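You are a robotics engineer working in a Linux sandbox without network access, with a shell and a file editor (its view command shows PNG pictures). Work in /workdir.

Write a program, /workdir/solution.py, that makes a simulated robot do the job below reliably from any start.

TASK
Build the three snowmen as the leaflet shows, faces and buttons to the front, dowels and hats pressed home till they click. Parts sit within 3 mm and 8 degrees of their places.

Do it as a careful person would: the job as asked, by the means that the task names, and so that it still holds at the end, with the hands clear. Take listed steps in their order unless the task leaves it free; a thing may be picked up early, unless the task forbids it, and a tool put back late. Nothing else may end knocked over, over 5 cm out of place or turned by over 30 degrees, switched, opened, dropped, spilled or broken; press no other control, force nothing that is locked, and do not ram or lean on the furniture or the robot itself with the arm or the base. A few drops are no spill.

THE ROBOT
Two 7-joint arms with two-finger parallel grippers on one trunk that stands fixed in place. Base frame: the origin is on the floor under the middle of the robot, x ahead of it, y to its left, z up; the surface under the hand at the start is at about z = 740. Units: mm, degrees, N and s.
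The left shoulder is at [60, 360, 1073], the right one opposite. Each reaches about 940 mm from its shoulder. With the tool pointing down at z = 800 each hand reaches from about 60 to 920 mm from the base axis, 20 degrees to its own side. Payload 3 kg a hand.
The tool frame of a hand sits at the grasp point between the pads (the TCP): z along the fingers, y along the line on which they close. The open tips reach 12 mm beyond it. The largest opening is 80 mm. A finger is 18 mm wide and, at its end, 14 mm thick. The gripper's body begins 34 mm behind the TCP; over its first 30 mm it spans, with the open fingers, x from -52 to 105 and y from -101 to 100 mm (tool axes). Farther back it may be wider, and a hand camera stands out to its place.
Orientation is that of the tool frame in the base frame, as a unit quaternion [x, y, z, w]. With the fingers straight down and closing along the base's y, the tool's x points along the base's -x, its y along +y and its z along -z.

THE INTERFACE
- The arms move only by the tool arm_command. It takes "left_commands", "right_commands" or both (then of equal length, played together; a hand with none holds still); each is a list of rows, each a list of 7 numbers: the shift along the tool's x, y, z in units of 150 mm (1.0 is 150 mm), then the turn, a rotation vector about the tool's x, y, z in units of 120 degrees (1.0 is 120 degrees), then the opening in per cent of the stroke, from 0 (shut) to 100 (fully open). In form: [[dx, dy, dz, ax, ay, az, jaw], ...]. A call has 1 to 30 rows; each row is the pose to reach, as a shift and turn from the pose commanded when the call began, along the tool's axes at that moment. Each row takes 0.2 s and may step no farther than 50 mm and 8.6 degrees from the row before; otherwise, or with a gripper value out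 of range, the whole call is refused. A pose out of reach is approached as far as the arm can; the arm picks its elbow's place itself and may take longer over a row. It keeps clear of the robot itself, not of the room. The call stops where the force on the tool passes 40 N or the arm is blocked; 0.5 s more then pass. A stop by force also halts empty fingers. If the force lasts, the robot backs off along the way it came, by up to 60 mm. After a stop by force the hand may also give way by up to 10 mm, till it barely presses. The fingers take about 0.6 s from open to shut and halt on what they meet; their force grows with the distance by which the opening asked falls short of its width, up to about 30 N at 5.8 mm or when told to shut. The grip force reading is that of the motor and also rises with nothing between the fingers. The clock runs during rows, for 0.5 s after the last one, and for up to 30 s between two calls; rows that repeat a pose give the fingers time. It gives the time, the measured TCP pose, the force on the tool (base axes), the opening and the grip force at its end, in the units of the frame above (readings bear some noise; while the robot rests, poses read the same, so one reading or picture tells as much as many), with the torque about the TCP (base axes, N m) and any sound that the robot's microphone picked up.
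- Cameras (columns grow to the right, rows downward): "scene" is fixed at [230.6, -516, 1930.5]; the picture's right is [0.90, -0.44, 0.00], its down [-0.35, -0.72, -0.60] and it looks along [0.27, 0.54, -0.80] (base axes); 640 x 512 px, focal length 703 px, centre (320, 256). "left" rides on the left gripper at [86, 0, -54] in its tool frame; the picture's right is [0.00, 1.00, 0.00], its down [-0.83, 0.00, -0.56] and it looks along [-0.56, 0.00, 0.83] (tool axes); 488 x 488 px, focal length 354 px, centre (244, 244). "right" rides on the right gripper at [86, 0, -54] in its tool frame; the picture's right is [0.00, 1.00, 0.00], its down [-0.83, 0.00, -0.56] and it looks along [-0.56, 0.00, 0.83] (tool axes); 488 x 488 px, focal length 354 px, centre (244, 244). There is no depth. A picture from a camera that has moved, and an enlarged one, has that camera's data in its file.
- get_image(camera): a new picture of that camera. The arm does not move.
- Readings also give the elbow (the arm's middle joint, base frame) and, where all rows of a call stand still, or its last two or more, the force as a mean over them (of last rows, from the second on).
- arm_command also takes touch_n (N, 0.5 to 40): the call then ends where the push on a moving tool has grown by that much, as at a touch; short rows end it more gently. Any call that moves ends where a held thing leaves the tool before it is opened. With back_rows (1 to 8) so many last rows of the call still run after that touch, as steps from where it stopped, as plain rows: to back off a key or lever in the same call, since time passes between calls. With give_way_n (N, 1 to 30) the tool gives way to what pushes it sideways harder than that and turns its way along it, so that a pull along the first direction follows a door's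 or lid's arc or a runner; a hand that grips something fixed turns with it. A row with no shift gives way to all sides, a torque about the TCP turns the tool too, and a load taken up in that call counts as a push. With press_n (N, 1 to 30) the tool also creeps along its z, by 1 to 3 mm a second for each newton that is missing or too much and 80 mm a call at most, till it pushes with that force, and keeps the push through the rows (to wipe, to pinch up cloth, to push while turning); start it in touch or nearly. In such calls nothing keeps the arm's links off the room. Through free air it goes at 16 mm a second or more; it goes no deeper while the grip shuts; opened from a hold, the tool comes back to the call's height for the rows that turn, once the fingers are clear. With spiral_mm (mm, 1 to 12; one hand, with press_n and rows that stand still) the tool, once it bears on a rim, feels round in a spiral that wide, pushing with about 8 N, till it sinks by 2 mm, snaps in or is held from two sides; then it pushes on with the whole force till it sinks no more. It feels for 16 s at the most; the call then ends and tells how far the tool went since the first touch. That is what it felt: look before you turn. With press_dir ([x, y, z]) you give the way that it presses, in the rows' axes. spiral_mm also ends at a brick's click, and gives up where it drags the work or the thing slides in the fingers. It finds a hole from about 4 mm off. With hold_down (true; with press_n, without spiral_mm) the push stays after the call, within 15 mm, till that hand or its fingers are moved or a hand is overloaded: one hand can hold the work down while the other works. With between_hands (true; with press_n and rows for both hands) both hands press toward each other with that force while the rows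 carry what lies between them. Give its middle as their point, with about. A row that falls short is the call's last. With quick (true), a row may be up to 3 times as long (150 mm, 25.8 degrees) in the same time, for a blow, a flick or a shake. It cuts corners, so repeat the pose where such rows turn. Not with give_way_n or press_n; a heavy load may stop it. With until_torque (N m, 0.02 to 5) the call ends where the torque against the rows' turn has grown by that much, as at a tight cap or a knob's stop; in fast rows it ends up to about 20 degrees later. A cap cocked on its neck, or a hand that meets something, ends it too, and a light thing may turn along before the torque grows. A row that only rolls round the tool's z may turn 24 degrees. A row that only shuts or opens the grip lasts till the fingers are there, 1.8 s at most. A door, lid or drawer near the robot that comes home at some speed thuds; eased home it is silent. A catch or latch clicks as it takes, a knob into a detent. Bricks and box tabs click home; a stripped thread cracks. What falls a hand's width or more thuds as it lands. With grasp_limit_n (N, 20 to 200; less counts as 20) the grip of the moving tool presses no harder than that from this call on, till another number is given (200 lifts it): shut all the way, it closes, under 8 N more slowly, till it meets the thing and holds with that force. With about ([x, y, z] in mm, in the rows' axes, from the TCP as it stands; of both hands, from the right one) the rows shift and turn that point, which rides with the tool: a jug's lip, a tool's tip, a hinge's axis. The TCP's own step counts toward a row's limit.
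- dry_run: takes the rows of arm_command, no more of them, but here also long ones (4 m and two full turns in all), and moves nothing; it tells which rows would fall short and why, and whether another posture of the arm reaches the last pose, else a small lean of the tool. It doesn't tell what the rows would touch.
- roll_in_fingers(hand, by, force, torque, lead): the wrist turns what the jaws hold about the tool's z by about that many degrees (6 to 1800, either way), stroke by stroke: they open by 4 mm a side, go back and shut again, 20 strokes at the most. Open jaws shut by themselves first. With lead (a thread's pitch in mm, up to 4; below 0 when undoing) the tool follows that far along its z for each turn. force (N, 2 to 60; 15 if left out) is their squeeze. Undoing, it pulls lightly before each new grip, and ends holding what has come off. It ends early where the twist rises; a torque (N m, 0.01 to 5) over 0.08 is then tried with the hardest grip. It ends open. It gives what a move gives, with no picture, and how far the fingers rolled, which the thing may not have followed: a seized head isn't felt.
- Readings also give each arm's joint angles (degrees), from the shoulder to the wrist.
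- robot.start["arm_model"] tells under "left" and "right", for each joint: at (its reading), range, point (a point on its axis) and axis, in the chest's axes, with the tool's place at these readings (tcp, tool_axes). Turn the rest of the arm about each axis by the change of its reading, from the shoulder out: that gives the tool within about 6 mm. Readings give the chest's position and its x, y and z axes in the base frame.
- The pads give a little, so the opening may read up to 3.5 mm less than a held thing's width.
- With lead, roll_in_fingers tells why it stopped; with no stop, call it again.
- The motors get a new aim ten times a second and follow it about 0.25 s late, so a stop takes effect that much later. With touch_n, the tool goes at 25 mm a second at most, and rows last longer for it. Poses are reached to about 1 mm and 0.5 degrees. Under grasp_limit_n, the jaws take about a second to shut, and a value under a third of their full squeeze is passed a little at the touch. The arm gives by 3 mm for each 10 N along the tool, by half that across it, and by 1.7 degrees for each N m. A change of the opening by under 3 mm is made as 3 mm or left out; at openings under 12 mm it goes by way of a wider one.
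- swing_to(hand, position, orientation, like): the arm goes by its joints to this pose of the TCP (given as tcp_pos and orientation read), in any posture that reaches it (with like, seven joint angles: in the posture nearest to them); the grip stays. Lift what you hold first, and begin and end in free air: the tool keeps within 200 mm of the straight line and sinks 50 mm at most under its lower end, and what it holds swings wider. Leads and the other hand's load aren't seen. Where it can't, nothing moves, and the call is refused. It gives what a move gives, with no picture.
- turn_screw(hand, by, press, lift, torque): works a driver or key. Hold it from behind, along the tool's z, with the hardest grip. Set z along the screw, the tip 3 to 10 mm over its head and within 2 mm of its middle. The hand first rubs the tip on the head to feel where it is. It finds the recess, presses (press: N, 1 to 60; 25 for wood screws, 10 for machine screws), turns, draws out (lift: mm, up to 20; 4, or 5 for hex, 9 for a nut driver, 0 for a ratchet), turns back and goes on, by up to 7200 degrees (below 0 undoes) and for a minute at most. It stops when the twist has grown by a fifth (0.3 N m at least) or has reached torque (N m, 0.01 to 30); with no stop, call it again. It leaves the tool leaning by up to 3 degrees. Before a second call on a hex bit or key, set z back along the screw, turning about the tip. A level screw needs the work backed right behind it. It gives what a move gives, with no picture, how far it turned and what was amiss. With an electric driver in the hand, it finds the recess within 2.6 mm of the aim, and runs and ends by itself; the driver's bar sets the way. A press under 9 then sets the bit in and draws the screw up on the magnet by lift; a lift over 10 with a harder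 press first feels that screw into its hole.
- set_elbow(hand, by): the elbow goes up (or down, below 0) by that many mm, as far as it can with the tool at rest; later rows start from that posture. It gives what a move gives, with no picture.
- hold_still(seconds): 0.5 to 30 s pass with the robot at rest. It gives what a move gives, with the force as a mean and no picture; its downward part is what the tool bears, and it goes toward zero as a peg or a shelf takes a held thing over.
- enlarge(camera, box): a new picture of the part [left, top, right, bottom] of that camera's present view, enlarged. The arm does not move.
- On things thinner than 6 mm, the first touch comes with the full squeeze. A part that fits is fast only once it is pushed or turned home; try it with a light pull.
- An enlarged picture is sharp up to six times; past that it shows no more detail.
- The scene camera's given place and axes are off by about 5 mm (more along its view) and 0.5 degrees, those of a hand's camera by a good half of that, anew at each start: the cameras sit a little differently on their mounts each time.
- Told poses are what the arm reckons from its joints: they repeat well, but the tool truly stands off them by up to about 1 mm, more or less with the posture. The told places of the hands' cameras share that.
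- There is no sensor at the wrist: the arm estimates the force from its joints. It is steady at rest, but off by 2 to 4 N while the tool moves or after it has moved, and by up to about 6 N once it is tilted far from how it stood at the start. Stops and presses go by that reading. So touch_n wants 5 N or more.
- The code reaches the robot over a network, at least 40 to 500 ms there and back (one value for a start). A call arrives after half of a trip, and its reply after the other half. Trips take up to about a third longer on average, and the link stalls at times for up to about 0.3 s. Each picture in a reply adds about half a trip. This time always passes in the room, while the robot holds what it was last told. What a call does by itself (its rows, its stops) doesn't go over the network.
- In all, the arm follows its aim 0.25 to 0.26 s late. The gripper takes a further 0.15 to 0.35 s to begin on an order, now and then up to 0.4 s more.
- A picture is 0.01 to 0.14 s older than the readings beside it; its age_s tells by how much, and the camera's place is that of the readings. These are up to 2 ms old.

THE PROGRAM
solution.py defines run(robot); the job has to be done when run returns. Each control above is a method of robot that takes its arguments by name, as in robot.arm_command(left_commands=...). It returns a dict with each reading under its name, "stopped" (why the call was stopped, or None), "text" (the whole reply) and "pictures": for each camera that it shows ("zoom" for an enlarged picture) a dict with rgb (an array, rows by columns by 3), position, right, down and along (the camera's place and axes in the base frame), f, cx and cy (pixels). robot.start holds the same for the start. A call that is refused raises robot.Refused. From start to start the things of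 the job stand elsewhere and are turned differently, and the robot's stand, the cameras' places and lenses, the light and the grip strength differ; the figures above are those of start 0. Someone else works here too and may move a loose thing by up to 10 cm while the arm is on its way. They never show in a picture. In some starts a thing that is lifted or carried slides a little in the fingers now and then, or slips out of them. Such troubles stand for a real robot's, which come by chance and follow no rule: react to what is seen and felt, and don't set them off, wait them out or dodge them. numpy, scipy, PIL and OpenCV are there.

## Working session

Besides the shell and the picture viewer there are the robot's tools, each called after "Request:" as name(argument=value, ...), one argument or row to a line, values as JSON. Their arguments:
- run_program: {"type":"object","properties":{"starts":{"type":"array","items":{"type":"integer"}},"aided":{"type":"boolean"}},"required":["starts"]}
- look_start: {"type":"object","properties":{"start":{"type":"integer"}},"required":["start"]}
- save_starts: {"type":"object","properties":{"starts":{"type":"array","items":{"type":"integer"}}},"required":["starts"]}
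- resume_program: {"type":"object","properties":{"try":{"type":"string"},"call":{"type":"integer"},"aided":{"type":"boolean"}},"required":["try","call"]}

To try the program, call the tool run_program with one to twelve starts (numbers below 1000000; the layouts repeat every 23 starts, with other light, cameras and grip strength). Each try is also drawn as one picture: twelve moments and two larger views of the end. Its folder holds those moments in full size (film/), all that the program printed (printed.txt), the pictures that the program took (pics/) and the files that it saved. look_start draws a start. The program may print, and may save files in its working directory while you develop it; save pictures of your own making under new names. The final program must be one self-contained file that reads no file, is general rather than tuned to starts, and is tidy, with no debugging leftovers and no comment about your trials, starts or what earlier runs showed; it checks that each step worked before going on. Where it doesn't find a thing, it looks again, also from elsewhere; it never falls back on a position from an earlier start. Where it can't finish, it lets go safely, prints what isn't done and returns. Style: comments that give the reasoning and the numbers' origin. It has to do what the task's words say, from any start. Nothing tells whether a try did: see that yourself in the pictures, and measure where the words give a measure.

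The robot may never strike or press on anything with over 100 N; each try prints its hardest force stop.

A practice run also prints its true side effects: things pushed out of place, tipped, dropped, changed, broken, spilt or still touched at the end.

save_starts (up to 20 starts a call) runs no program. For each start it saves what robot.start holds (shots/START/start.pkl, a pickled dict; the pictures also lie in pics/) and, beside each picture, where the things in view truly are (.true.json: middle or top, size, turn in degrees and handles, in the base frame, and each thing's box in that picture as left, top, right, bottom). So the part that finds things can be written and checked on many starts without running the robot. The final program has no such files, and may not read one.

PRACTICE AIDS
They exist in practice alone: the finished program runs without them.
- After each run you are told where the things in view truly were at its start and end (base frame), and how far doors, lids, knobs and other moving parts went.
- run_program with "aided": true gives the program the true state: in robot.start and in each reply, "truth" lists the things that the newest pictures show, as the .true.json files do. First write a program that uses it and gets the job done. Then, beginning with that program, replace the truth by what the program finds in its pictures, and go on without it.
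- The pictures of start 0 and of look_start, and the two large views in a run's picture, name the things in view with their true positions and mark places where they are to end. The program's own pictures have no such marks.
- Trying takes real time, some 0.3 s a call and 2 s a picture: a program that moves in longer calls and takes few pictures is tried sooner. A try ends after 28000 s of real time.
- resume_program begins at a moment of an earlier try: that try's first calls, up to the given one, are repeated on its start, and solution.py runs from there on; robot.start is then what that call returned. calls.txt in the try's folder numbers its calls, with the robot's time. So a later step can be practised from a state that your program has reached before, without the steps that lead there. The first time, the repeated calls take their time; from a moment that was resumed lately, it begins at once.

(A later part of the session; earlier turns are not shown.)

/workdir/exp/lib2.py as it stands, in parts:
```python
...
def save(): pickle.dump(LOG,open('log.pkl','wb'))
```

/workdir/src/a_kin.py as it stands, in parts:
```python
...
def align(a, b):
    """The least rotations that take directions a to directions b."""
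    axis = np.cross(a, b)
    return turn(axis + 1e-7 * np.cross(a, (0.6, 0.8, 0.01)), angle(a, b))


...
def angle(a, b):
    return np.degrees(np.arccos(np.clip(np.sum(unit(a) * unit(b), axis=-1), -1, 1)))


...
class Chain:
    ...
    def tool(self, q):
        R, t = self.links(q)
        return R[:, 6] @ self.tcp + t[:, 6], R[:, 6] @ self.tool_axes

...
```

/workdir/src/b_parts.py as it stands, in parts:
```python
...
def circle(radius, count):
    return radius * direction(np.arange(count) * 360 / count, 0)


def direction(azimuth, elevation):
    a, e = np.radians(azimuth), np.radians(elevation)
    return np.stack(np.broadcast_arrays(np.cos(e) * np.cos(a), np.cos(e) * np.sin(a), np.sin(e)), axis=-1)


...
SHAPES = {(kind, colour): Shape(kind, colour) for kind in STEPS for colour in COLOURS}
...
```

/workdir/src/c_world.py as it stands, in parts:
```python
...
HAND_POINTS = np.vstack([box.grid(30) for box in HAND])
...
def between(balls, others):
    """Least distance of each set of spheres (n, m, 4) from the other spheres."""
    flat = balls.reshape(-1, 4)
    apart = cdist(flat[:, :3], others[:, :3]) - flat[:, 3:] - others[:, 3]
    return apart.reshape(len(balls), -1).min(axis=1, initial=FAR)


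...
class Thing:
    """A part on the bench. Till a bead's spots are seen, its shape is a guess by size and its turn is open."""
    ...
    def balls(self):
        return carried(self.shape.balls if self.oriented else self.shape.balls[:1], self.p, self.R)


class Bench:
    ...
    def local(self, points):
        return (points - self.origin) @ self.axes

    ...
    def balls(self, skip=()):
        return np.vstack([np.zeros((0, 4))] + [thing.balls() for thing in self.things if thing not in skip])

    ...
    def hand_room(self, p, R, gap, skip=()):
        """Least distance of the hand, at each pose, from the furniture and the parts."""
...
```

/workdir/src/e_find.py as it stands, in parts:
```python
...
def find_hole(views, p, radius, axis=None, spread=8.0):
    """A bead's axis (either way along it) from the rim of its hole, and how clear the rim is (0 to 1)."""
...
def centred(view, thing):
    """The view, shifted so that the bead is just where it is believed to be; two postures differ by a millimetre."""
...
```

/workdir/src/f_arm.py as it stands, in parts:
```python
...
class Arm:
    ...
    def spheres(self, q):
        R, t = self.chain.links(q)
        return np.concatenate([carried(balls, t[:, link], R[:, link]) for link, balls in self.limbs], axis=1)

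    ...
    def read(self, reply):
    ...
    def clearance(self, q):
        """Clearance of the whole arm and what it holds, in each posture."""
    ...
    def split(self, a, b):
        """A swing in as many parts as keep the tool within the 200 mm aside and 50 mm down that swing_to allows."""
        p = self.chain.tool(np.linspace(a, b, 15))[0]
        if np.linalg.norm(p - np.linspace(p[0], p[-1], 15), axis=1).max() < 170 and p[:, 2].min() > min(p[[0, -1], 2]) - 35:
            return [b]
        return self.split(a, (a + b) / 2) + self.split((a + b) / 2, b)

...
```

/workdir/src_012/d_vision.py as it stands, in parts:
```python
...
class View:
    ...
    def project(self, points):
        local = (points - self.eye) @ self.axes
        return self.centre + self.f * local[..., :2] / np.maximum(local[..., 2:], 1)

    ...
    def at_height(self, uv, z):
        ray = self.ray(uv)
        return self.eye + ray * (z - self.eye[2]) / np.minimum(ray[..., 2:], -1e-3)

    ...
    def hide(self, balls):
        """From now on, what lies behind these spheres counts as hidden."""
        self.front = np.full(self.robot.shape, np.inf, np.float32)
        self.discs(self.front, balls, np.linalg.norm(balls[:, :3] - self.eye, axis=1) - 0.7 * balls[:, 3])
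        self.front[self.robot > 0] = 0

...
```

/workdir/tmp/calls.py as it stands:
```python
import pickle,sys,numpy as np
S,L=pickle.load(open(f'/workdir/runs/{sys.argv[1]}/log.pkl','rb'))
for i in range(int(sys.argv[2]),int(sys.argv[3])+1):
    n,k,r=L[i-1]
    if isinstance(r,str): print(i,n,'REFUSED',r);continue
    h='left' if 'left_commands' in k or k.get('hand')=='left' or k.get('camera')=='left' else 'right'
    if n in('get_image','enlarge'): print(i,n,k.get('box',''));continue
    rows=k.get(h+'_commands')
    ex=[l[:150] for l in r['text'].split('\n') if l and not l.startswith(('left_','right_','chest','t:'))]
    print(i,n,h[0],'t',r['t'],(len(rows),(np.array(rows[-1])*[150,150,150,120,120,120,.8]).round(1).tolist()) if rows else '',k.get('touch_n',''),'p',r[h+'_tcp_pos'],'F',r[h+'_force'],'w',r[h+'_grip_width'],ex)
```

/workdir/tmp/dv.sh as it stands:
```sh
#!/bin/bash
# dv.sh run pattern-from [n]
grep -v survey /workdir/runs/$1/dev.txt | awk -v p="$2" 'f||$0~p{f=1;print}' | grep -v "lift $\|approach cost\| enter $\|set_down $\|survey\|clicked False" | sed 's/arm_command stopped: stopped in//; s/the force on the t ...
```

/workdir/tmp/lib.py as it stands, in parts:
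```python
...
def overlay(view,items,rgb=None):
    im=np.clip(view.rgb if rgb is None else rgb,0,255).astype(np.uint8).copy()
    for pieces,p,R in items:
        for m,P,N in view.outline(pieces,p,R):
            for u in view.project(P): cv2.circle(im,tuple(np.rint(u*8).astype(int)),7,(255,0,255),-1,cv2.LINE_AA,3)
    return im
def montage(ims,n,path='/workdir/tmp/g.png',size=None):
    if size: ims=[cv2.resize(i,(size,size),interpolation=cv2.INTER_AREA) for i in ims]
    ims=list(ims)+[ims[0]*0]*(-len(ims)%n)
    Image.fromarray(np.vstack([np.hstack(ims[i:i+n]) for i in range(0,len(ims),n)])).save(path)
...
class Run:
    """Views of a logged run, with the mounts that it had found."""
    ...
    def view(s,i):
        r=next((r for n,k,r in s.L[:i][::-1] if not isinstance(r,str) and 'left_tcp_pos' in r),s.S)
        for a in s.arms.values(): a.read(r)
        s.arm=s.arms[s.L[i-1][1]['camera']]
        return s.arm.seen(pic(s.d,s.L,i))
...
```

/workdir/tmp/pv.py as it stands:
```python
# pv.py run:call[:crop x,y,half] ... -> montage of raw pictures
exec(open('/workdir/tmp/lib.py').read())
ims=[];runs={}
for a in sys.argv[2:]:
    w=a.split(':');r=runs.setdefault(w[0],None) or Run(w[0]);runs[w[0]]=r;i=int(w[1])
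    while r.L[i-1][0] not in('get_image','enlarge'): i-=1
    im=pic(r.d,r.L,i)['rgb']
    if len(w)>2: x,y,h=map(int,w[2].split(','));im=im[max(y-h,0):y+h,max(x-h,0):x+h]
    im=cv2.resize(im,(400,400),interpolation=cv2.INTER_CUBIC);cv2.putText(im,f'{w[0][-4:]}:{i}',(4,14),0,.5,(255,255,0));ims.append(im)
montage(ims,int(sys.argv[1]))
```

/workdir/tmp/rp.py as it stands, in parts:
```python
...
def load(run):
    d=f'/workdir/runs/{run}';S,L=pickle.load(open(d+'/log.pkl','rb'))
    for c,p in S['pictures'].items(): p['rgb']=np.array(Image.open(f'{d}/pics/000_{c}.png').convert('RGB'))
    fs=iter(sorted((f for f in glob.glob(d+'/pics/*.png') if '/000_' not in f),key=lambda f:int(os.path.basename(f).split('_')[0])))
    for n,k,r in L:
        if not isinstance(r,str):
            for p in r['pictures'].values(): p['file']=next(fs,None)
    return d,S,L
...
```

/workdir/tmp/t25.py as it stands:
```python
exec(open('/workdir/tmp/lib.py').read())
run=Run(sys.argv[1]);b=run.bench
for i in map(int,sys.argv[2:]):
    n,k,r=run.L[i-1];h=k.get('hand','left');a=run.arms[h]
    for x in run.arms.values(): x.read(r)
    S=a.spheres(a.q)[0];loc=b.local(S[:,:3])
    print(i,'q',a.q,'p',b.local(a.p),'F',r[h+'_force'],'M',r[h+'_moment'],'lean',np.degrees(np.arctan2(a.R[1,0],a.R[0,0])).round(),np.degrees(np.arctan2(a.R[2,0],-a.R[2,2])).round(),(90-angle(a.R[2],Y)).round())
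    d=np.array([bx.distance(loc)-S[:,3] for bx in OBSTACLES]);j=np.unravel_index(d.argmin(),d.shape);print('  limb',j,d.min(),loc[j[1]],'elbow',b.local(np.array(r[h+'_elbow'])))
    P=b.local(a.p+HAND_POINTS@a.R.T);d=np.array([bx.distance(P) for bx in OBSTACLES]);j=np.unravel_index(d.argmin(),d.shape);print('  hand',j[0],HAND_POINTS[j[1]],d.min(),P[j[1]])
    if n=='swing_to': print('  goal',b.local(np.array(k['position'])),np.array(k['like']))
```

View /workdir/tmp/g.png

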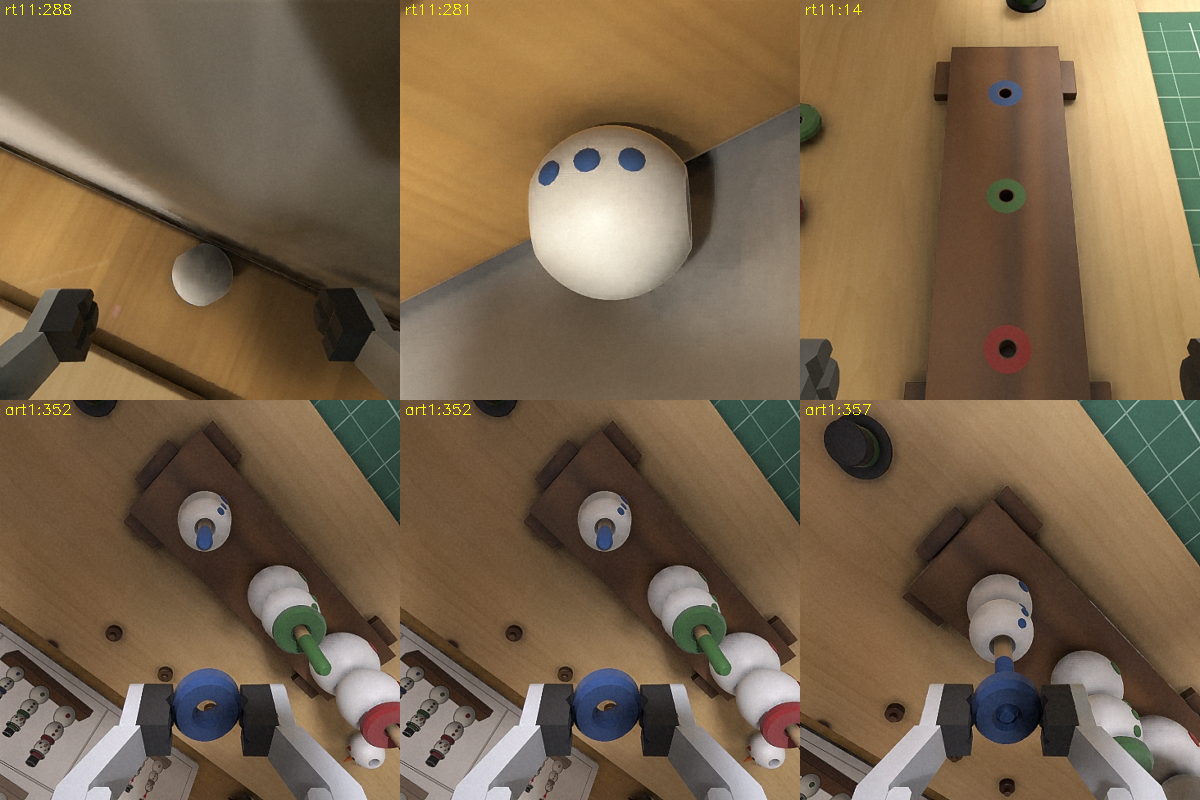

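```bash
cd /workdir && python3 - <<'EOF'
import pickle,re
for s in (0,1,4,7,11,15,22):
    S,L=pickle.load(open(f'/workdir/runs/014_start{s}/log.pkl','rb'))
    for i,(n,k,r) in enumerate(L[:-12]):
        if n=='arm_command' and 'left_commands' in k and abs(k['left_commands'][-1][6]*.8-0)>1 and round(k['left_commands'][-1][6]*.8,1) in(30.0,33.6,38.0) and L[i+1][0]=='arm_command' and round(L[i+1][1].get('left_commands',[[0]*7])[-1][6]*.8,1) in (24.6,27.8,31.7):
            j=round(L[i+1][1]['left_commands'][-1][6]*.8,1)
            out=[(L[m][2]['left_grip_width'],L[m][2]['left_finger_force'],'S'*bool(L[m][2]['stopped'])) for m in(i+1,i+2,i+3)]
            stops=sum(1 for m in range(i+3,i+13) if not isinstance(L[m][2],str) and L[m][2].get('stopped'))
            print(s,i+1,j,out,'stops after',stops)
EOF
```

```text
0 265 31.7 [(32.3, 2.3, ''), (32.3, 2.1, ''), (32.3, 2.4, '')] stops after 0
0 286 27.8 [(23.0, 14.5, 'S'), (28.6, 2.3, ''), (28.5, 2.2, '')] stops after 0
0 306 24.6 [(25.4, 3.3, ''), (25.4, 2.3, ''), (25.4, 2.7, '')] stops after 0
1 306 31.7 [(30.8, 4.4, 'S'), (30.8, 5.0, ''), (30.8, 4.9, '')] stops after 0
1 327 27.8 [(23.8, 15.1, 'S'), (28.9, 3.0, ''), (28.9, 3.3, '')] stops after 0
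1 347 24.6 [(23.8, 6.3, 'S'), (23.8, 5.9, ''), (23.8, 6.4, '')] stops after 2
1 448 24.6 [(20.7, 14.6, 'S'), (20.7, 14.0, ''), (39.8, 0.1, '')] stops after 1
4 287 31.7 [(32.3, 2.3, ''), (32.3, 2.6, ''), (32.3, 2.7, '')] stops after 0
4 307 27.8 [(22.4, 14.9, 'S'), (24.1, 19.5, ''), (43.9, 0.1, '')] stops after 0
4 318 27.8 [(27.4, 7.8, ''), (26.4, 5.6, 'S'), (26.4, 6.0, '')] stops after 1
4 339 24.6 [(25.1, 3.8, ''), (25.1, 3.4, ''), (25.1, 3.3, '')] stops after 0
7 266 31.7 [(30.6, 5.7, 'S'), (30.6, 4.8, ''), (30.3, 4.7, '')] stops after 0
7 286 27.8 [(22.4, 14.8, 'S'), (22.4, 16.5, ''), (43.9, 0.0, '')] stops after 1
7 297 27.8 [(22.4, 15.6, 'S'), (27.5, 3.1, ''), (27.5, 2.8, '')] stops after 0
7 317 24.6 [(24.1, 4.3, 'S'), (24.1, 5.1, ''), (24.1, 5.2, '')] stops after 0
11 419 31.7 [(27.1, 16.5, 'S'), (32.5, 3.4, ''), (32.5, 3.6, '')] stops after 0
11 439 27.8 [(27.3, 5.4, 'S'), (27.3, 5.1, ''), (27.3, 4.8, '')] stops after 0
15 454 31.7 [(31.1, 3.9, 'S'), (31.1, 4.3, ''), (31.1, 4.5, '')] stops after 0
15 474 24.6 [(20.0, 19.1, 'S'), (25.1, 2.9, ''), (25.1, 3.4, '')] stops after 0
22 466 31.7 [(32.2, 2.5, 'S'), (32.6, 3.1, ''), (32.4, 3.4, '')] stops after 0
22 487 27.8 [(28.6, 1.4, 'S'), (24.5, 15.0, ''), (43.7, 0.1, '')] stops after 1
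22 498 27.8 [(28.1, 0.5, 'S'), (28.6, 2.3, ''), (28.6, 2.2, '')] stops after 0
22 519 24.6 [(24.7, 4.0, ''), (25.2, 2.3, 'S'), (25.4, 2.6, '')] stops after 0
```

```bash
cd /workdir && cat > tmp/t26.py <<'EOF'
exec(open('/workdir/tmp/lib.py').read())
run=Run('014_start11');b=run.bench
v=run.view(288)
for uv in [(5,149),(100,197),(300,294)]: print(b.local(v.at_height(np.array(uv)*488/400,740)))
v=run.view(281);sc=v.size[0]/400
for uv in [(5,298),(100,252),(320,147),(395,107)]: print(b.local(v.at_height(np.array(uv)*sc,740)))
ims=[]
for i in (14,16,288):
    while run.L[i-1][0] not in('get_image','enlarge'): i+=1
    print(i)
EOF
python3 tmp/t26.py; python3 tmp/t25.py 014_start21 236 238 303 | cut -c1-200; python3 -c "
import json
for s in (0,11,21,7):
  for c in ('scene',):
    print(s,[(t['name'],t['centre'],t.get('size')) for t in json.load(open(f'/workdir/shots/{s}/pics/000_{c}.true.json'))['things'] if not any(w in t['name'] for w in('red','green','blue'))])"
```

```text
[-38.42 520.57 740.  ]
[ 32.33 517.66 740.  ]
[168.48 514.21 740.  ]
[196.87 517.05 740.  ]
[160.96 517.61 740.  ]
[ 95.71 519.05 740.  ]
[ 76.77 518.33 740.  ]
14
16
288
236 q [  4.7  53.  -26.9  86.1  -6.1  44.8  96.7] p [128.6  494.11 810.7 ] F [1.2, -1.9, -1.3] M [0.26, 0.22, -0.06] lean -75.0 -25.0 -1.0
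  limb (np.int64(2), np.int64(12)) 63.02509149217809 [145.41 422.97 963.8 ] elbow [-240.54  249.73 1204.9 ]
  hand 2 [-52. -16. -44.] 10.817720774427471 [136.47 525.18 872.9 ]
238 q [  4.1  54.8 -26.3  85.1  -5.4  44.3  96.5] p [128.6  493.81 794.6 ] F [-0.1, -5.2, -1.4] M [0.35, 0.24, -0.05] lean -75.0 -25.0 -0.0
  limb (np.int64(2), np.int64(12)) 62.25127919121644 [146.19 423.75 948.35] elbow [-236.64  251.71 1194.9 ]
  hand 2 [-52. -16. -44.] 10.63474703419115 [136.76 525.37 856.52]
303 q [ 11.7  49.7 -33.9  98.    9.2  27.1  57. ] p [127.49 491.21 825.  ] F [0.7, -2.8, -1.1] M [0.24, -0.11, 0.12] lean -106.0 -23.0 -0.0
  limb (np.int64(2), np.int64(12)) 60.40987684198416 [108.39 425.59 980.85] elbow [-250.64  223.66 1225.  ]
  hand 2 [-52.  16. -44.] 11.261125213942819 [120.31 524.74 886.  ]
  goal [126.1  496.23 817.42] [ 11.47  50.93 -34.15  97.51   9.1   26.68  57.97]
0 []
11 []
21 []
7 []
```

```bash
cd /workdir && tmp/dv.sh 014_start15 "grasp green ball" 16 | cut -c1-150; grep REFUSED runs/014_start{15,21,22}/dev.txt | cut -c1-260 | awk 'NR%9==1' | head -6; grep -h "red belly" runs/014_start7/dev.txt | grep -v survey | cut -c1-150;  grep -h "lean_of" runs/014_start*/dev.txt | cut -c1-130 | awk '{print $4,$6,$7,$8,$(NF-6),$(NF-5),$NF}' | tr '\n' ';'
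```

```text
[111-117] t220 grasp green ball left on_the_table cost 50 [125, 57, 0] hold [-3.9 0. 6.4] w 44.8/47.0
[120-120] t227 gauge_hold hold [-2.1 -1. 5.3] axis [-0.837, -0.002, 0.548] w 44.8 tool [75, -33, 0]
[121-123] t234 release green ball [419.2 144. 763.4] tilt 90.0 yaw -105.0 | T [420.0, 141.0, 763.0] 90 -15.0
[123-134] t250 examine green ball~ [419.6 142.3 763.1] tilt 80.4 yaw 77.6 | T [420.0, 141.0, 763.0] 90 -15.0
[134-139] t264 grasp green ball left on_the_table cost 11 [75, -36, 0] hold [0.1 0. 2.9] w 44.8/47.0
[142-142] t270 gauge_hold hold [ 0.7 -0.8 3.3] axis [0.824, -0.021, -0.566] w 44.8 tool [60, 44, 0]
 call 143 row 2 (left hand): []
[143-145] t277 release green ball~ [359.8 24. 761. ] tilt 0.5 yaw 74.9 | T [360.0, 24.0, 761.0] 179 -15.0
[145-149] t283 examine green ball [360.1 24.4 761.6] tilt 180.0 yaw 165.8 | T [360.0, 24.0, 761.0] 179 -15.0
[149-154] t297 grasp green ball left on_the_table cost 49 [35, -36, 0] hold [0. 0. 2.7] w 45.4/47.0
[158-158] t304 gauge_hold hold [ 2.1 -1. 0.8] axis [0.589, -0.004, 0.808] w 45.4 tool [74, 54, 0]
 call 159 row 2 (left hand): []
[159-161] t311 release green ball [419.3 103.8 763.4] tilt 89.9 yaw -105.0 | T [416.0, 105.0, 764.0] 90 -15.0
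[161-174] t336 examine green ball~ [416.7 105.3 764.4] tilt 80.4 yaw 80.1 | T [416.0, 105.0, 764.0] 90 -15.0
[174-179] t349 grasp green ball left on_the_table cost 10 [75, -36, 0] hold [-0.2 0. 2.9] w 45.6/47.0
[183-183] t356 gauge_hold hold [ 0.5 -0.9 3.9] axis [0.824, -0.016, -0.566] w 45.4 tool [59, 44, -3]
runs/014_start15/dev.txt:   call 187 REFUSED it found no way there; nothing moved
runs/014_start15/dev.txt:   call 229 REFUSED it found no way there; nothing moved
runs/014_start15/dev.txt:   call 271 REFUSED it found no way there; nothing moved
runs/014_start15/dev.txt:   call 313 REFUSED it found no way there; nothing moved
runs/014_start22/dev.txt:   call 299 REFUSED it found no way there; nothing moved
[173-176] t366 examine red belly [568.3 279.7 769.1] tilt 0.0 yaw 114.5 | T [568.0, 279.0, 769.0] 0 115.0
[176-183] t384 grasp red belly left on_its_seat cost 13 [40, 39, 0] hold [-0.5  0.   6.1] w 42.8/45.0
[190-192] t406 release red belly [649.8 310.  839.1] tilt 0.3 yaw -90.1 | T [649.0, 310.0, 839.0] 0 -90.0
[192-194] t409 inspect red belly [649.3 310.2 839. ] tilt 0.0 yaw -90.0 | T [649.0, 310.0, 839.0] 0 -90.0 high 0.0 None
[173-194] t409 build red belly True
red [600.4 260.7 917.7] [601.0, 261.0, 0.9;green [599.7 171.2 898.2] [600.0, 171.0, 0.5;blue [597.7 89.1 880.5] [615.0, -109.0, 2.5;blue [598.8 87. 880.6] [615.0, -109.0, 2.0;red [599.7 210.6 917.7] [600.0, 211.0, 0.3;green [597.7 120.6 898.2] [598.0, 121.0, 2.4;green [598.4 121.4 898.3] [599.0, 121.0, 1.8;red [597.6 210.7 917.7] [599.0, 211.0, 1.6;blue [599. 37.1 880.5] [612.0, -168.0, 0.8;red [598.1 310.2 917.7] [598.0, 310.0, 1.5;green [599.9 222. 898.2] [601.0, 221.0, 0.9;blue [599.4 139. 880.6] 880.6] tilt 1.1;red [647.4 209.7 917.6] [648.0, 209.0, 3.3;red [649.9 210.5 915.7] [649.0, 210.0, 0.7;green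 [648.4 120.8 898.2] [649.0, 121.0, 1.7;blue [649.4 39.9 880.6] 880.6] tilt 2.2;blue [652.1 37.9 880.6] 880.6] tilt 2.4;red [648.8 310.6 917.7] [648.0, 311.0, 0.6;green [647.9 218.4 898.2] [648.0, 219.0, 2.2;green [649.2 221.9 898.2] [649.0, 221.0, 1.8;blue [648.4 137.1 880.7] 880.7] tilt 0.8;
```

```bash
cd /workdir && cat > tmp/tr.py <<'EOF'
# tr.py run name [from] : truth timeline
import pickle,sys
S,L=pickle.load(open(f'/workdir/runs/{sys.argv[1]}/log.pkl','rb'))
last=None;out=[]
for i,(n,k,r) in enumerate(L):
    if isinstance(r,str): continue
    for t in r.get('truth') or []:
        w=sys.argv[2].split()
        if all(x in t['name'].split() for x in w) and (t['centre'],t['yaw'])!=last and i>=int(sys.argv[3]):
            last=t['centre'],t['yaw'];out.append(f"{i+1}:{[int(x) for x in t['centre']]} y{t['yaw']:.0f} t{t['tilt']}")
print('; '.join(out[:int(sys.argv[4]) if len(sys.argv)>4 else 14]))
EOF
python3 tmp/tr.py 014_start7 "red belly" 191; grep "red scarf\|red head" runs/014_start7/dev.txt | grep "grasp\|release" | cut -c1-120; python3 tmp/tr.py 014_start4 "green ball" 150 30 | tail -c 300;echo; python3 tmp/calls.py 014_start15 184 188 | cut -c1-130;  python3 tmp/t25.py 014_start15 186 | cut -c1-170;python3 tmp/t25.py 014_start22 298 | cut -c1-170; python3 - <<'EOF'
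import pickle
S,L=pickle.load(open('/workdir/runs/014_start15/log.pkl','rb'))
print([(i+1,n[:5],k.get('hand','')[:1]) for i,(n,k,r) in enumerate(L) if 186<i<335 and not isinstance(r,str)][:30])
EOF
python3 tmp/pv.py 5 014_start15:125 014_start15:127 014_start15:130 014_start15:132 014_start15:134; python3 -c "
from PIL import Image
Image.open('/workdir/tmp/g.png').resize((1300,260)).save('/workdir/tmp/g.png')"
```

```text
192:[649, 310, 839] y-90 t0; 249:[649, 312, 839] y-98 t0; 276:[649, 311, 839] y-98 t0
[261-268] t581 grasp red scarf left on_its_seat cost 12 [-95, 36, 0] hold [-6.3  0.  10.1] w 30.6/36.0
[276-278] t597 release red scarf [650.1 310.7 863. ] tilt 0.2 yaw 150.4 | T [650.0, 311.0, 863.0] 0 -119.0
[330-336] t714 grasp red head left on_its_seat cost 2 [-147, 0, 0] hold [0.  0.  3.2] w 34.7/36.0
[342-344] t729 release red head [649.3 310.2 882. ] tilt 0.3 yaw -89.7 | T [643.0, 310.0, 883.0] 0 -90.0
 y106 t0; 179:[492, 505, 816] y106 t0; 180:[782, 380, 1158] y-9 t36; 181:[595, 125, 945] y-86 t0; 183:[646, 120, 945] y-86 t2; 184:[647, 120, 899] y-86 t2; 185:[651, 121, 790] y-86 t0; 186:[650, 121, 790] y-86 t0; 210:[651, 121, 790] y-86 t0; 329:[650, 121, 790] y-86 t1; 387:[651, 121, 790] y-86 t0

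184 arm_command l t 359.4 (2, [-40.1, 3.5, 39.1, -1.3, 11.0, -2.0, 0.0]) 7 p [357.6, 21.6, 764.6] F [0.4, 0.2, -2.1] w 45.1 ["left
185 arm_command l t 360.5 (1, [0.0, 0.0, 0.0, 0.0, 0.0, 0.0, 59.0])  p [358.4, 20.9, 764.6] F [0.4, -0.4, -2.0] w 59.1 ["left join
186 arm_command l t 362.3 (3, [45.1, -0.9, -31.5, 0.0, 0.0, 0.0, 80.0])  p [358.9, 21.3, 820.1] F [1.3, 0.0, -1.5] w 79.9 ["left j
187 swing_to REFUSED it found no way there; nothing moved
188 swing_to l t 364.2   p [332.8, 33.1, 830.6] F [-0.2, -1.3, -1.4] w 79.9 []
186 q [109.7  41.5 -45.9 124.6 -15.5  61.4 -43.7] p [-240.53 -102.81  820.1 ] F [1.3, 0.0, -1.5] M [0.2, 0.11, -0.31] lean 61.0 55.0 -1.0
  limb (np.int64(6), np.int64(0)) 229.40586260349647 [-574.32  137.55 1191.36] elbow [-568.33  -21.71 1272.  ]
  hand 1 [-20.5 101.  -34. ] 137.601990009826 [-169.25 -184.64  821.12]
[(188, 'swing', 'l'), (190, 'swing', 'l'), (192, 'swing', 'l'), (194, 'swing', 'l'), (195, 'swing', 'l'), (196, 'get_i', ''), (197, 'arm_c', ''), (198, 'arm_c', ''), (199, 'arm_c', ''), (200, 'arm_c', ''), (201, 'swing', 'l'), (202, 'get_i', ''), (203, 'arm_c', ''), (204, 'arm_c', ''), (205, 'arm_c', ''), (206, 'swing', 'l'), (208, 'swing', 'l'), (210, 'swing', 'l'), (212, 'swing', 'l'), (214, 'swing', 'l'), (215, 'get_i', ''), (216, 'arm_c', ''), (217, 'arm_c', ''), (218, 'arm_c', ''), (219, 'arm_c', ''), (220, 'swing', 'l'), (221, 'get_i', ''), (222, 'arm_c', ''), (223, 'arm_c', ''), (224, 'arm_c', '')]Traceback (most recent call last):
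  File "/workdir/tmp/t25.py", line 5, in <module>
    for x in run.arms.values(): x.read(r)
                                ~~~~~~^^^
  File "/workdir/src/f_arm.py", line 55, in read
    self.p = np.array(reply[self.side + '_tcp_pos'], float)
                      ~~~~~^^^^^^^^^^^^^^^^^^^^^^^^
KeyError: 'left_tcp_pos'
```

View /workdir/tmp/g.png

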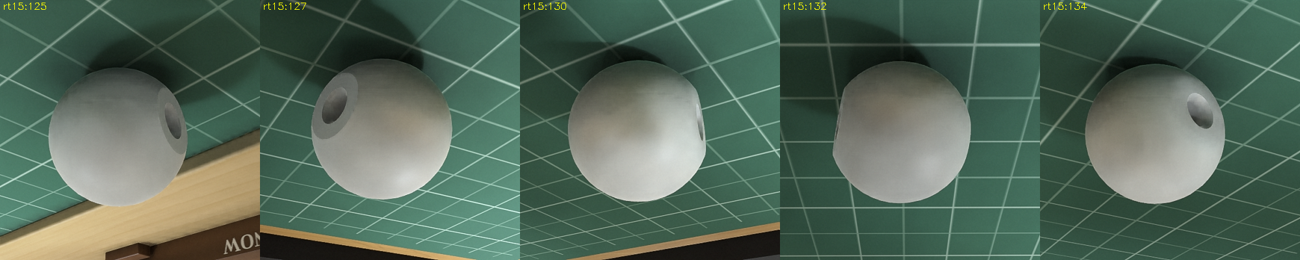

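```bash
cd /workdir && cat > tmp/t27.py <<'EOF'
exec(open('/workdir/tmp/lib.py').read())
import os
ok=[];bad=[]
for d in sorted(glob.glob('/workdir/runs/01[1-4]_*')):
    run=Run(os.path.basename(d));last={h:np.array(run.S[h+'_joint angles']) for h in run.arms}
    for i,(n,k,r) in enumerate(run.L):
        if n=='swing_to':
            h=k['hand'];a=run.arms[h];Q=np.linspace(last[h],k['like'],12)
            p,R=a.chain.tool(Q);S=a.spheres(Q)[:,8:]
            H=p[:,None]+HAND_POINTS@R.transpose(0,2,1)
            rad=np.minimum(np.linalg.norm(H[...,:2],axis=2).min(axis=1),(np.linalg.norm(S[...,:2],axis=2)-S[...,3]).min(axis=1))
            (bad if isinstance(r,str) else ok).append((rad[-1],rad.min(),d[-11:],i+1,p[-1].round(),np.array(k['like']).round(),r if isinstance(r,str) else ''))
        if not isinstance(r,str) and 'left_joint angles' in r: last={h:np.array(r[h+'_joint angles']) for h in run.arms}
print(len(ok),len(bad))
for e in sorted(ok,key=lambda e:e[1])[:6]: print('ok',*[np.round(x) for x in e[:2]],*e[2:6])
seen=set()
for e in bad:
    key=(e[2],tuple((e[4]/30).round()))
    if key not in seen and e[2][-11:-8]!='011': seen.add(key);print('bad',*[np.round(x) for x in e[:2]],*e[2:6],e[6][:25])
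EOF
python3 tmp/t27.py | cut -c1-150; python3 tmp/calls.py 014_start7 245 250 | cut -c1-120; grep "\[24[0-9]-" runs/014_start7/dev.txt | cut -c1-130
```

```text
2439 45
ok -6.0 -6.0 014_start15 146 [254. -37. 816.] [ 87.  40.   2. 121. -61.  92. -17.]
ok 250.0 -6.0 014_start15 148 [393.  83. 877.] [  35.    2.    3.  150.   29.   29. -107.]
ok 25.0 25.0 014_start15 190 [271. -51. 851.] [ 97.  42. -13. 111. -45.  95. -26.]
ok 40.0 27.0 014_start15 192 [275. -77. 863.] [ 95.  43. -12. 106. -46.  98. -27.]
ok 229.0 40.0 014_start15 194 [367.  31. 848.] [ 49.  18.  -2. 129.   2.  57.   1.]
ok 42.0 42.0 /012_start4 214 [407.  78. 819.] [125.  75. -59. 122.  -4.  66. -56.]
bad 516.0 385.0 /011_start0 160 [655.  79. 946.] [ 22.  67.   1.  30.   8. 121.  15.] it found no way there; no
bad 35.0 35.0 014_start15 187 [272. -61. 816.] [ 97.  48. -14. 106. -44.  94. -26.] it found no way there; no
bad 110.0 110.0 014_start15 227 [298. -82. 816.] [ 81.  56.  -2.  88. -42. 109. -25.] it found no way there; no
bad 233.0 225.0 014_start21 188 [ 529.  215. 1106.] [ 157.   30. -130.  149.   89.    8.  113.] it found no way there; no
bad 272.0 267.0 014_start21 189 [ 554.  231. 1055.] [ 133.   31. -111.  145.  112.   16.   93.] it found no way there; no
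bad 275.0 267.0 014_start21 190 [ 557.  216. 1045.] [ 130.   29. -106.  143.  116.   14.   90.] it found no way there; no
bad 259.0 256.0 014_start21 191 [ 548.  228. 1081.] [ 142.   30. -119.  146.  102.   13.  100.] it found no way there; no
bad 174.0 174.0 014_start22 299 [200. 112. 836.] [ 81.  67.  -2.  61. -13. 133. -13.] it found no way there; no
bad 201.0 201.0 014_start22 300 [248. 106. 866.] [ 81.  64.  -8.  62. -15. 133. -20.] it found no way there; no
bad 200.0 200.0 014_start22 302 [238. 115. 817.] [ 80.  73.  -6.  53. -15. 134. -17.] it found no way there; no
bad 106.0 77.0 014_start22 344 [191. 219. 930.] [109.  19. -33. 120.  18.  40. -26.] it found no way there; no
bad 488.0 488.0 /014_start7 163 [690.  96. 945.] [ 26.  64.  -0.  33. -11. 113. -20.] it found no way there; no
bad 423.0 423.0 /014_start7 202 [594. 216. 945.] [  17.    7.   -4.  135. -127.   17.  -40.] it found no way there; no
245 arm_command l t 528.5 (2, [-0.8, -0.0, 0.4, -0.0, -0.0, -0.0, 44.0])  p [404.9, 625.0, 814.0] F [1.2, 1.6, 0.5] w 43
246 arm_command l t 531.5 (2, [-34.6, 0.0, 42.7, 0.0, 0.0, 0.0, 44.0]) 8 p [405.3, 625.7, 759.4] F [1.8, 2.1, -0.9] w 43
247 arm_command l t 533.4 (1, [0.0, 0.0, 0.0, 0.0, 0.0, 0.0, 0.0])  p [404.9, 625.5, 759.5] F [2.1, 1.1, -0.3] w 30.6 ["
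248 arm_command l t 534.6 (2, [34.6, 0.0, -42.7, 0.0, 0.0, 0.0, 0.0])  p [405.3, 625.4, 814.0] F [1.7, 2.5, 0.0] w 30.6 
249 swing_to l t 539.6   p [574.9, 97.8, 962.8] F [0.9, 0.2, -0.4] w 30.6 []
250 swing_to l t 540.9   p [612.8, 101.0, 943.3] F [0.1, 2.2, -0.3] w 30.6 []
[242-247] t533 grasp blue belly left on_its_seat cost 14 [-11, 39, 0] hold [-0.4  0.   6.3] w 30.6/32.0
[247-248] t535 lift 
[248-250] t541 approach cost 6.4
[248-253] t549 enter 
```

```bash
cd /workdir && cat >> tmp/lib.py <<'EOF'
def restore(run,i):
    """Bench things as at the last observe at or before call i."""
    snap=pickle.load(open(run.d+'/snap.pkl','rb'));k=max(j for j in snap if j<=i);run.bench.things=[]
    for kind,col,p,R,named,oriented,built,pixel,ex in snap[k]:
        t=Thing(SHAPES[kind,col],p,R);t.named,t.oriented,t.built,t.pixel,t.examined=named,oriented,built,pixel,ex;run.bench.things.append(t)
    return k
EOF
cat > tmp/t28.py <<'EOF'
exec(open('/workdir/tmp/lib.py').read())
run=Run('014_start7');b=run.bench;print(restore(run,249))
print([(i,any(t['name']=='red buttoned belly' for t in run.L[i-1][2].get('truth') or [])) for i in range(244,251)])
a=run.arms['left']
for x in run.arms.values(): x.read(run.L[247][2])
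t=[t for t in b.things if t.shape.name=='blue belly'][0];a.held=t;a.hold=(np.array([-.4,0,6.3]),np.eye(3));a.jaw=0
q1=np.array(run.L[248][1]['like']);Q=np.linspace(a.q,q1,21);print(a.q,q1,run.L[248][2]['left_joint angles'])
p,R=a.chain.tool(Q);red=[x for x in b.things if x.built and x.shape.colour=='red']
others=[x for x in b.things if x not in red]
for i in range(6,17): print(p[i].round(),a.clearance(Q[i:i+1]).round(),b.hand_room(p[i:i+1],R[i:i+1],31,others).round(),between(a.spheres(Q[i:i+1]),b.balls(others)).round())
print(run.L[248][2]['text'][-300:])
EOF
python3 tmp/t28.py
```

```text
244
[(244, True), (245, True), (246, True), (247, True), (248, True), (249, True), (250, True)]
[-13.6  15.2 -27.4 148.1 104.4  36.7  31.9] [100.18  29.52 -68.49 126.08 -18.47  37.1  -84.49] [98.3, 27.6, -66.4, 125.7, -22.0, 38.0, -82.1]
[495. 502. 822.] [45.] [60.] [60.]
[507. 480. 826.] [45.] [60.] [60.]
[518. 457. 830.] [45.] [60.] [60.]
[529. 434. 835.] [45.] [60.] [60.]
[538. 411. 840.] [45.] [59.] [60.]
[548. 386. 847.] [45.] [60.] [60.]
[556. 360. 855.] [45.] [45.] [60.]
[564. 333. 864.] [27.] [27.] [60.]
[571. 304. 874.] [21.] [21.] [60.]
[577. 274. 886.] [22.] [22.] [60.]
[581. 242. 899.] [34.] [56.] [60.]
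t_force: [0.9, 0.0, -2.4]
right_moment: [0.03, 0.0, 0.08]
right_grip_width: 79.6
right_finger_force: 0.1
right_joint angles: [5.6, -20.1, 2.4, 143.3, 1.1, 56.7, 7.4]
right_elbow: [28.8, -360.3, 1398.1]
chest position: [0.1, 0.2, 1073.0]
chest axes: [[1.0, 0.0, 0.0], [0.0, 1.0, 0.0], [0.0, 0.0, 1.0]]
```

```bash
cd /workdir
cat > tmp/t29.py <<'EOF'
exec(open('/workdir/tmp/lib.py').read())
run=Run('014_start15');b=run.bench;restore(run,124)
t=Thing(SHAPES['ball','green'],np.array([419.6,142.3,763.1]),align(Z,direction(75,0)))
V=[run.view(i) for i in(125,127,130,132,134)]
for v in V: v.hide(np.zeros((0,4)))
for R in (np.eye(3),t.R):
    t.R=R;S=[centred(v,t) for v in V]
    print([ (s.eye-v.eye).round(1) for s,v in zip(S,V)])
    for k in ([0],[1],[4],[0,1,2,3,4]):
        a,c=find_hole([S[i] for i in k],t.p,23.5);print(k,round(angle(a,Z),1),np.degrees(np.arctan2(a[1],a[0])).round(1),round(c,2))
ims=[]
for s in S:
    im=overlay(s,[(t.shape.pieces,t.p,t.R)])
    for e in(-1,1):
        for u in s.project(t.p+(circle(6.15,24)+e*Z*.89*23.5)@t.R.T): cv2.circle(im,tuple(np.rint(u).astype(int)),1,(255,255,0),-1)
    c=s.project(t.p).astype(int);h=int(30/s.pixel(t.p));ims.append(im[c[1]-h:c[1]+h,c[0]-h:c[0]+h])
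montage(ims,5,size=260)
EOF
python3 tmp/t29.py
```

```text
[array([ 0.2,  0.7, -0.6]), array([ 0.2, -0.3, -0.1]), array([-0.2, -0.1,  0.3]), array([-0. ,  0.2,  0. ]), array([-0.2,  0. ,  0.2])]
[0] 80.8 67.1 0.41
[1] 78.8 77.7 0.49
[4] 81.0 -102.8 0.38
[0, 1, 2, 3, 4] 80.3 74.9 0.46
[array([ 0.2,  0.7, -0.6]), array([ 0.2, -0.3, -0.1]), array([-0.2, -0. ,  0.3]), array([ 0. ,  0.2, -0. ]), array([-0.1,  0. ,  0.2])]
[0] 80.8 67.1 0.42
[1] 78.9 77.7 0.49
[4] 89.0 -105.4 0.56
[0, 1, 2, 3, 4] 80.5 75.2 0.4
```

View /workdir/tmp/g.png

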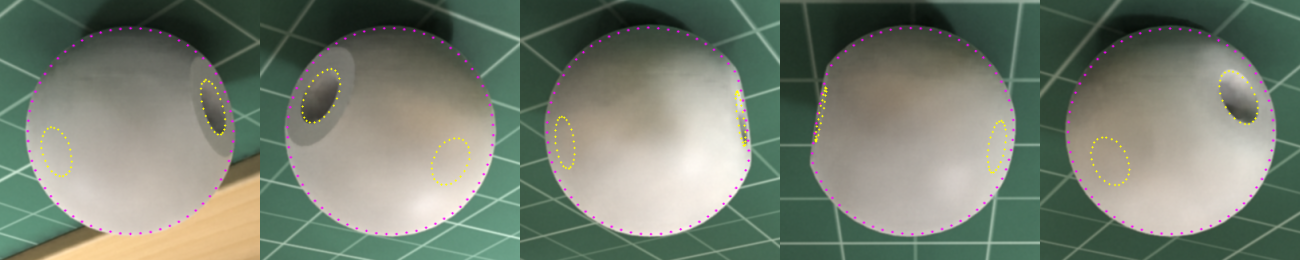

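```bash
cd /workdir; wc -l src/*; cat mk.sh; cat tmp/ed.py
```

```text
    24 src/00_head.py
    91 src/a_kin.py
   113 src/b_parts.py
   173 src/c_world.py
   219 src/d_vision.py
   341 src/e_find.py
   272 src/f_arm.py
   227 src/g_plan.py
   498 src/h_job.py
  1958 total
#!/bin/bash
cd /workdir; if [ "$1" = dev ]; then cat src/*.py exp/dev.py $2 > solution.py; else cat src/*.py > solution.py; fi; python3 -m pyflakes solution.py 2>/dev/null; python3 -c "exec(open('solution.py').read())"; wc -l solution.py
def sub(path,a,b):
    path='/workdir/src/'+path
    s=open(path).read(); assert s.count(a)==1,(path,s.count(a),a); open(path,'w').write(s.replace(a,b))
def cut(path,a,b,new):
    path='/workdir/src/'+path
    s=open(path).read(); i=s.index(a); j=s.index(b,i) if b else len(s); open(path,'w').write(s[:i]+new+s[j:])
```

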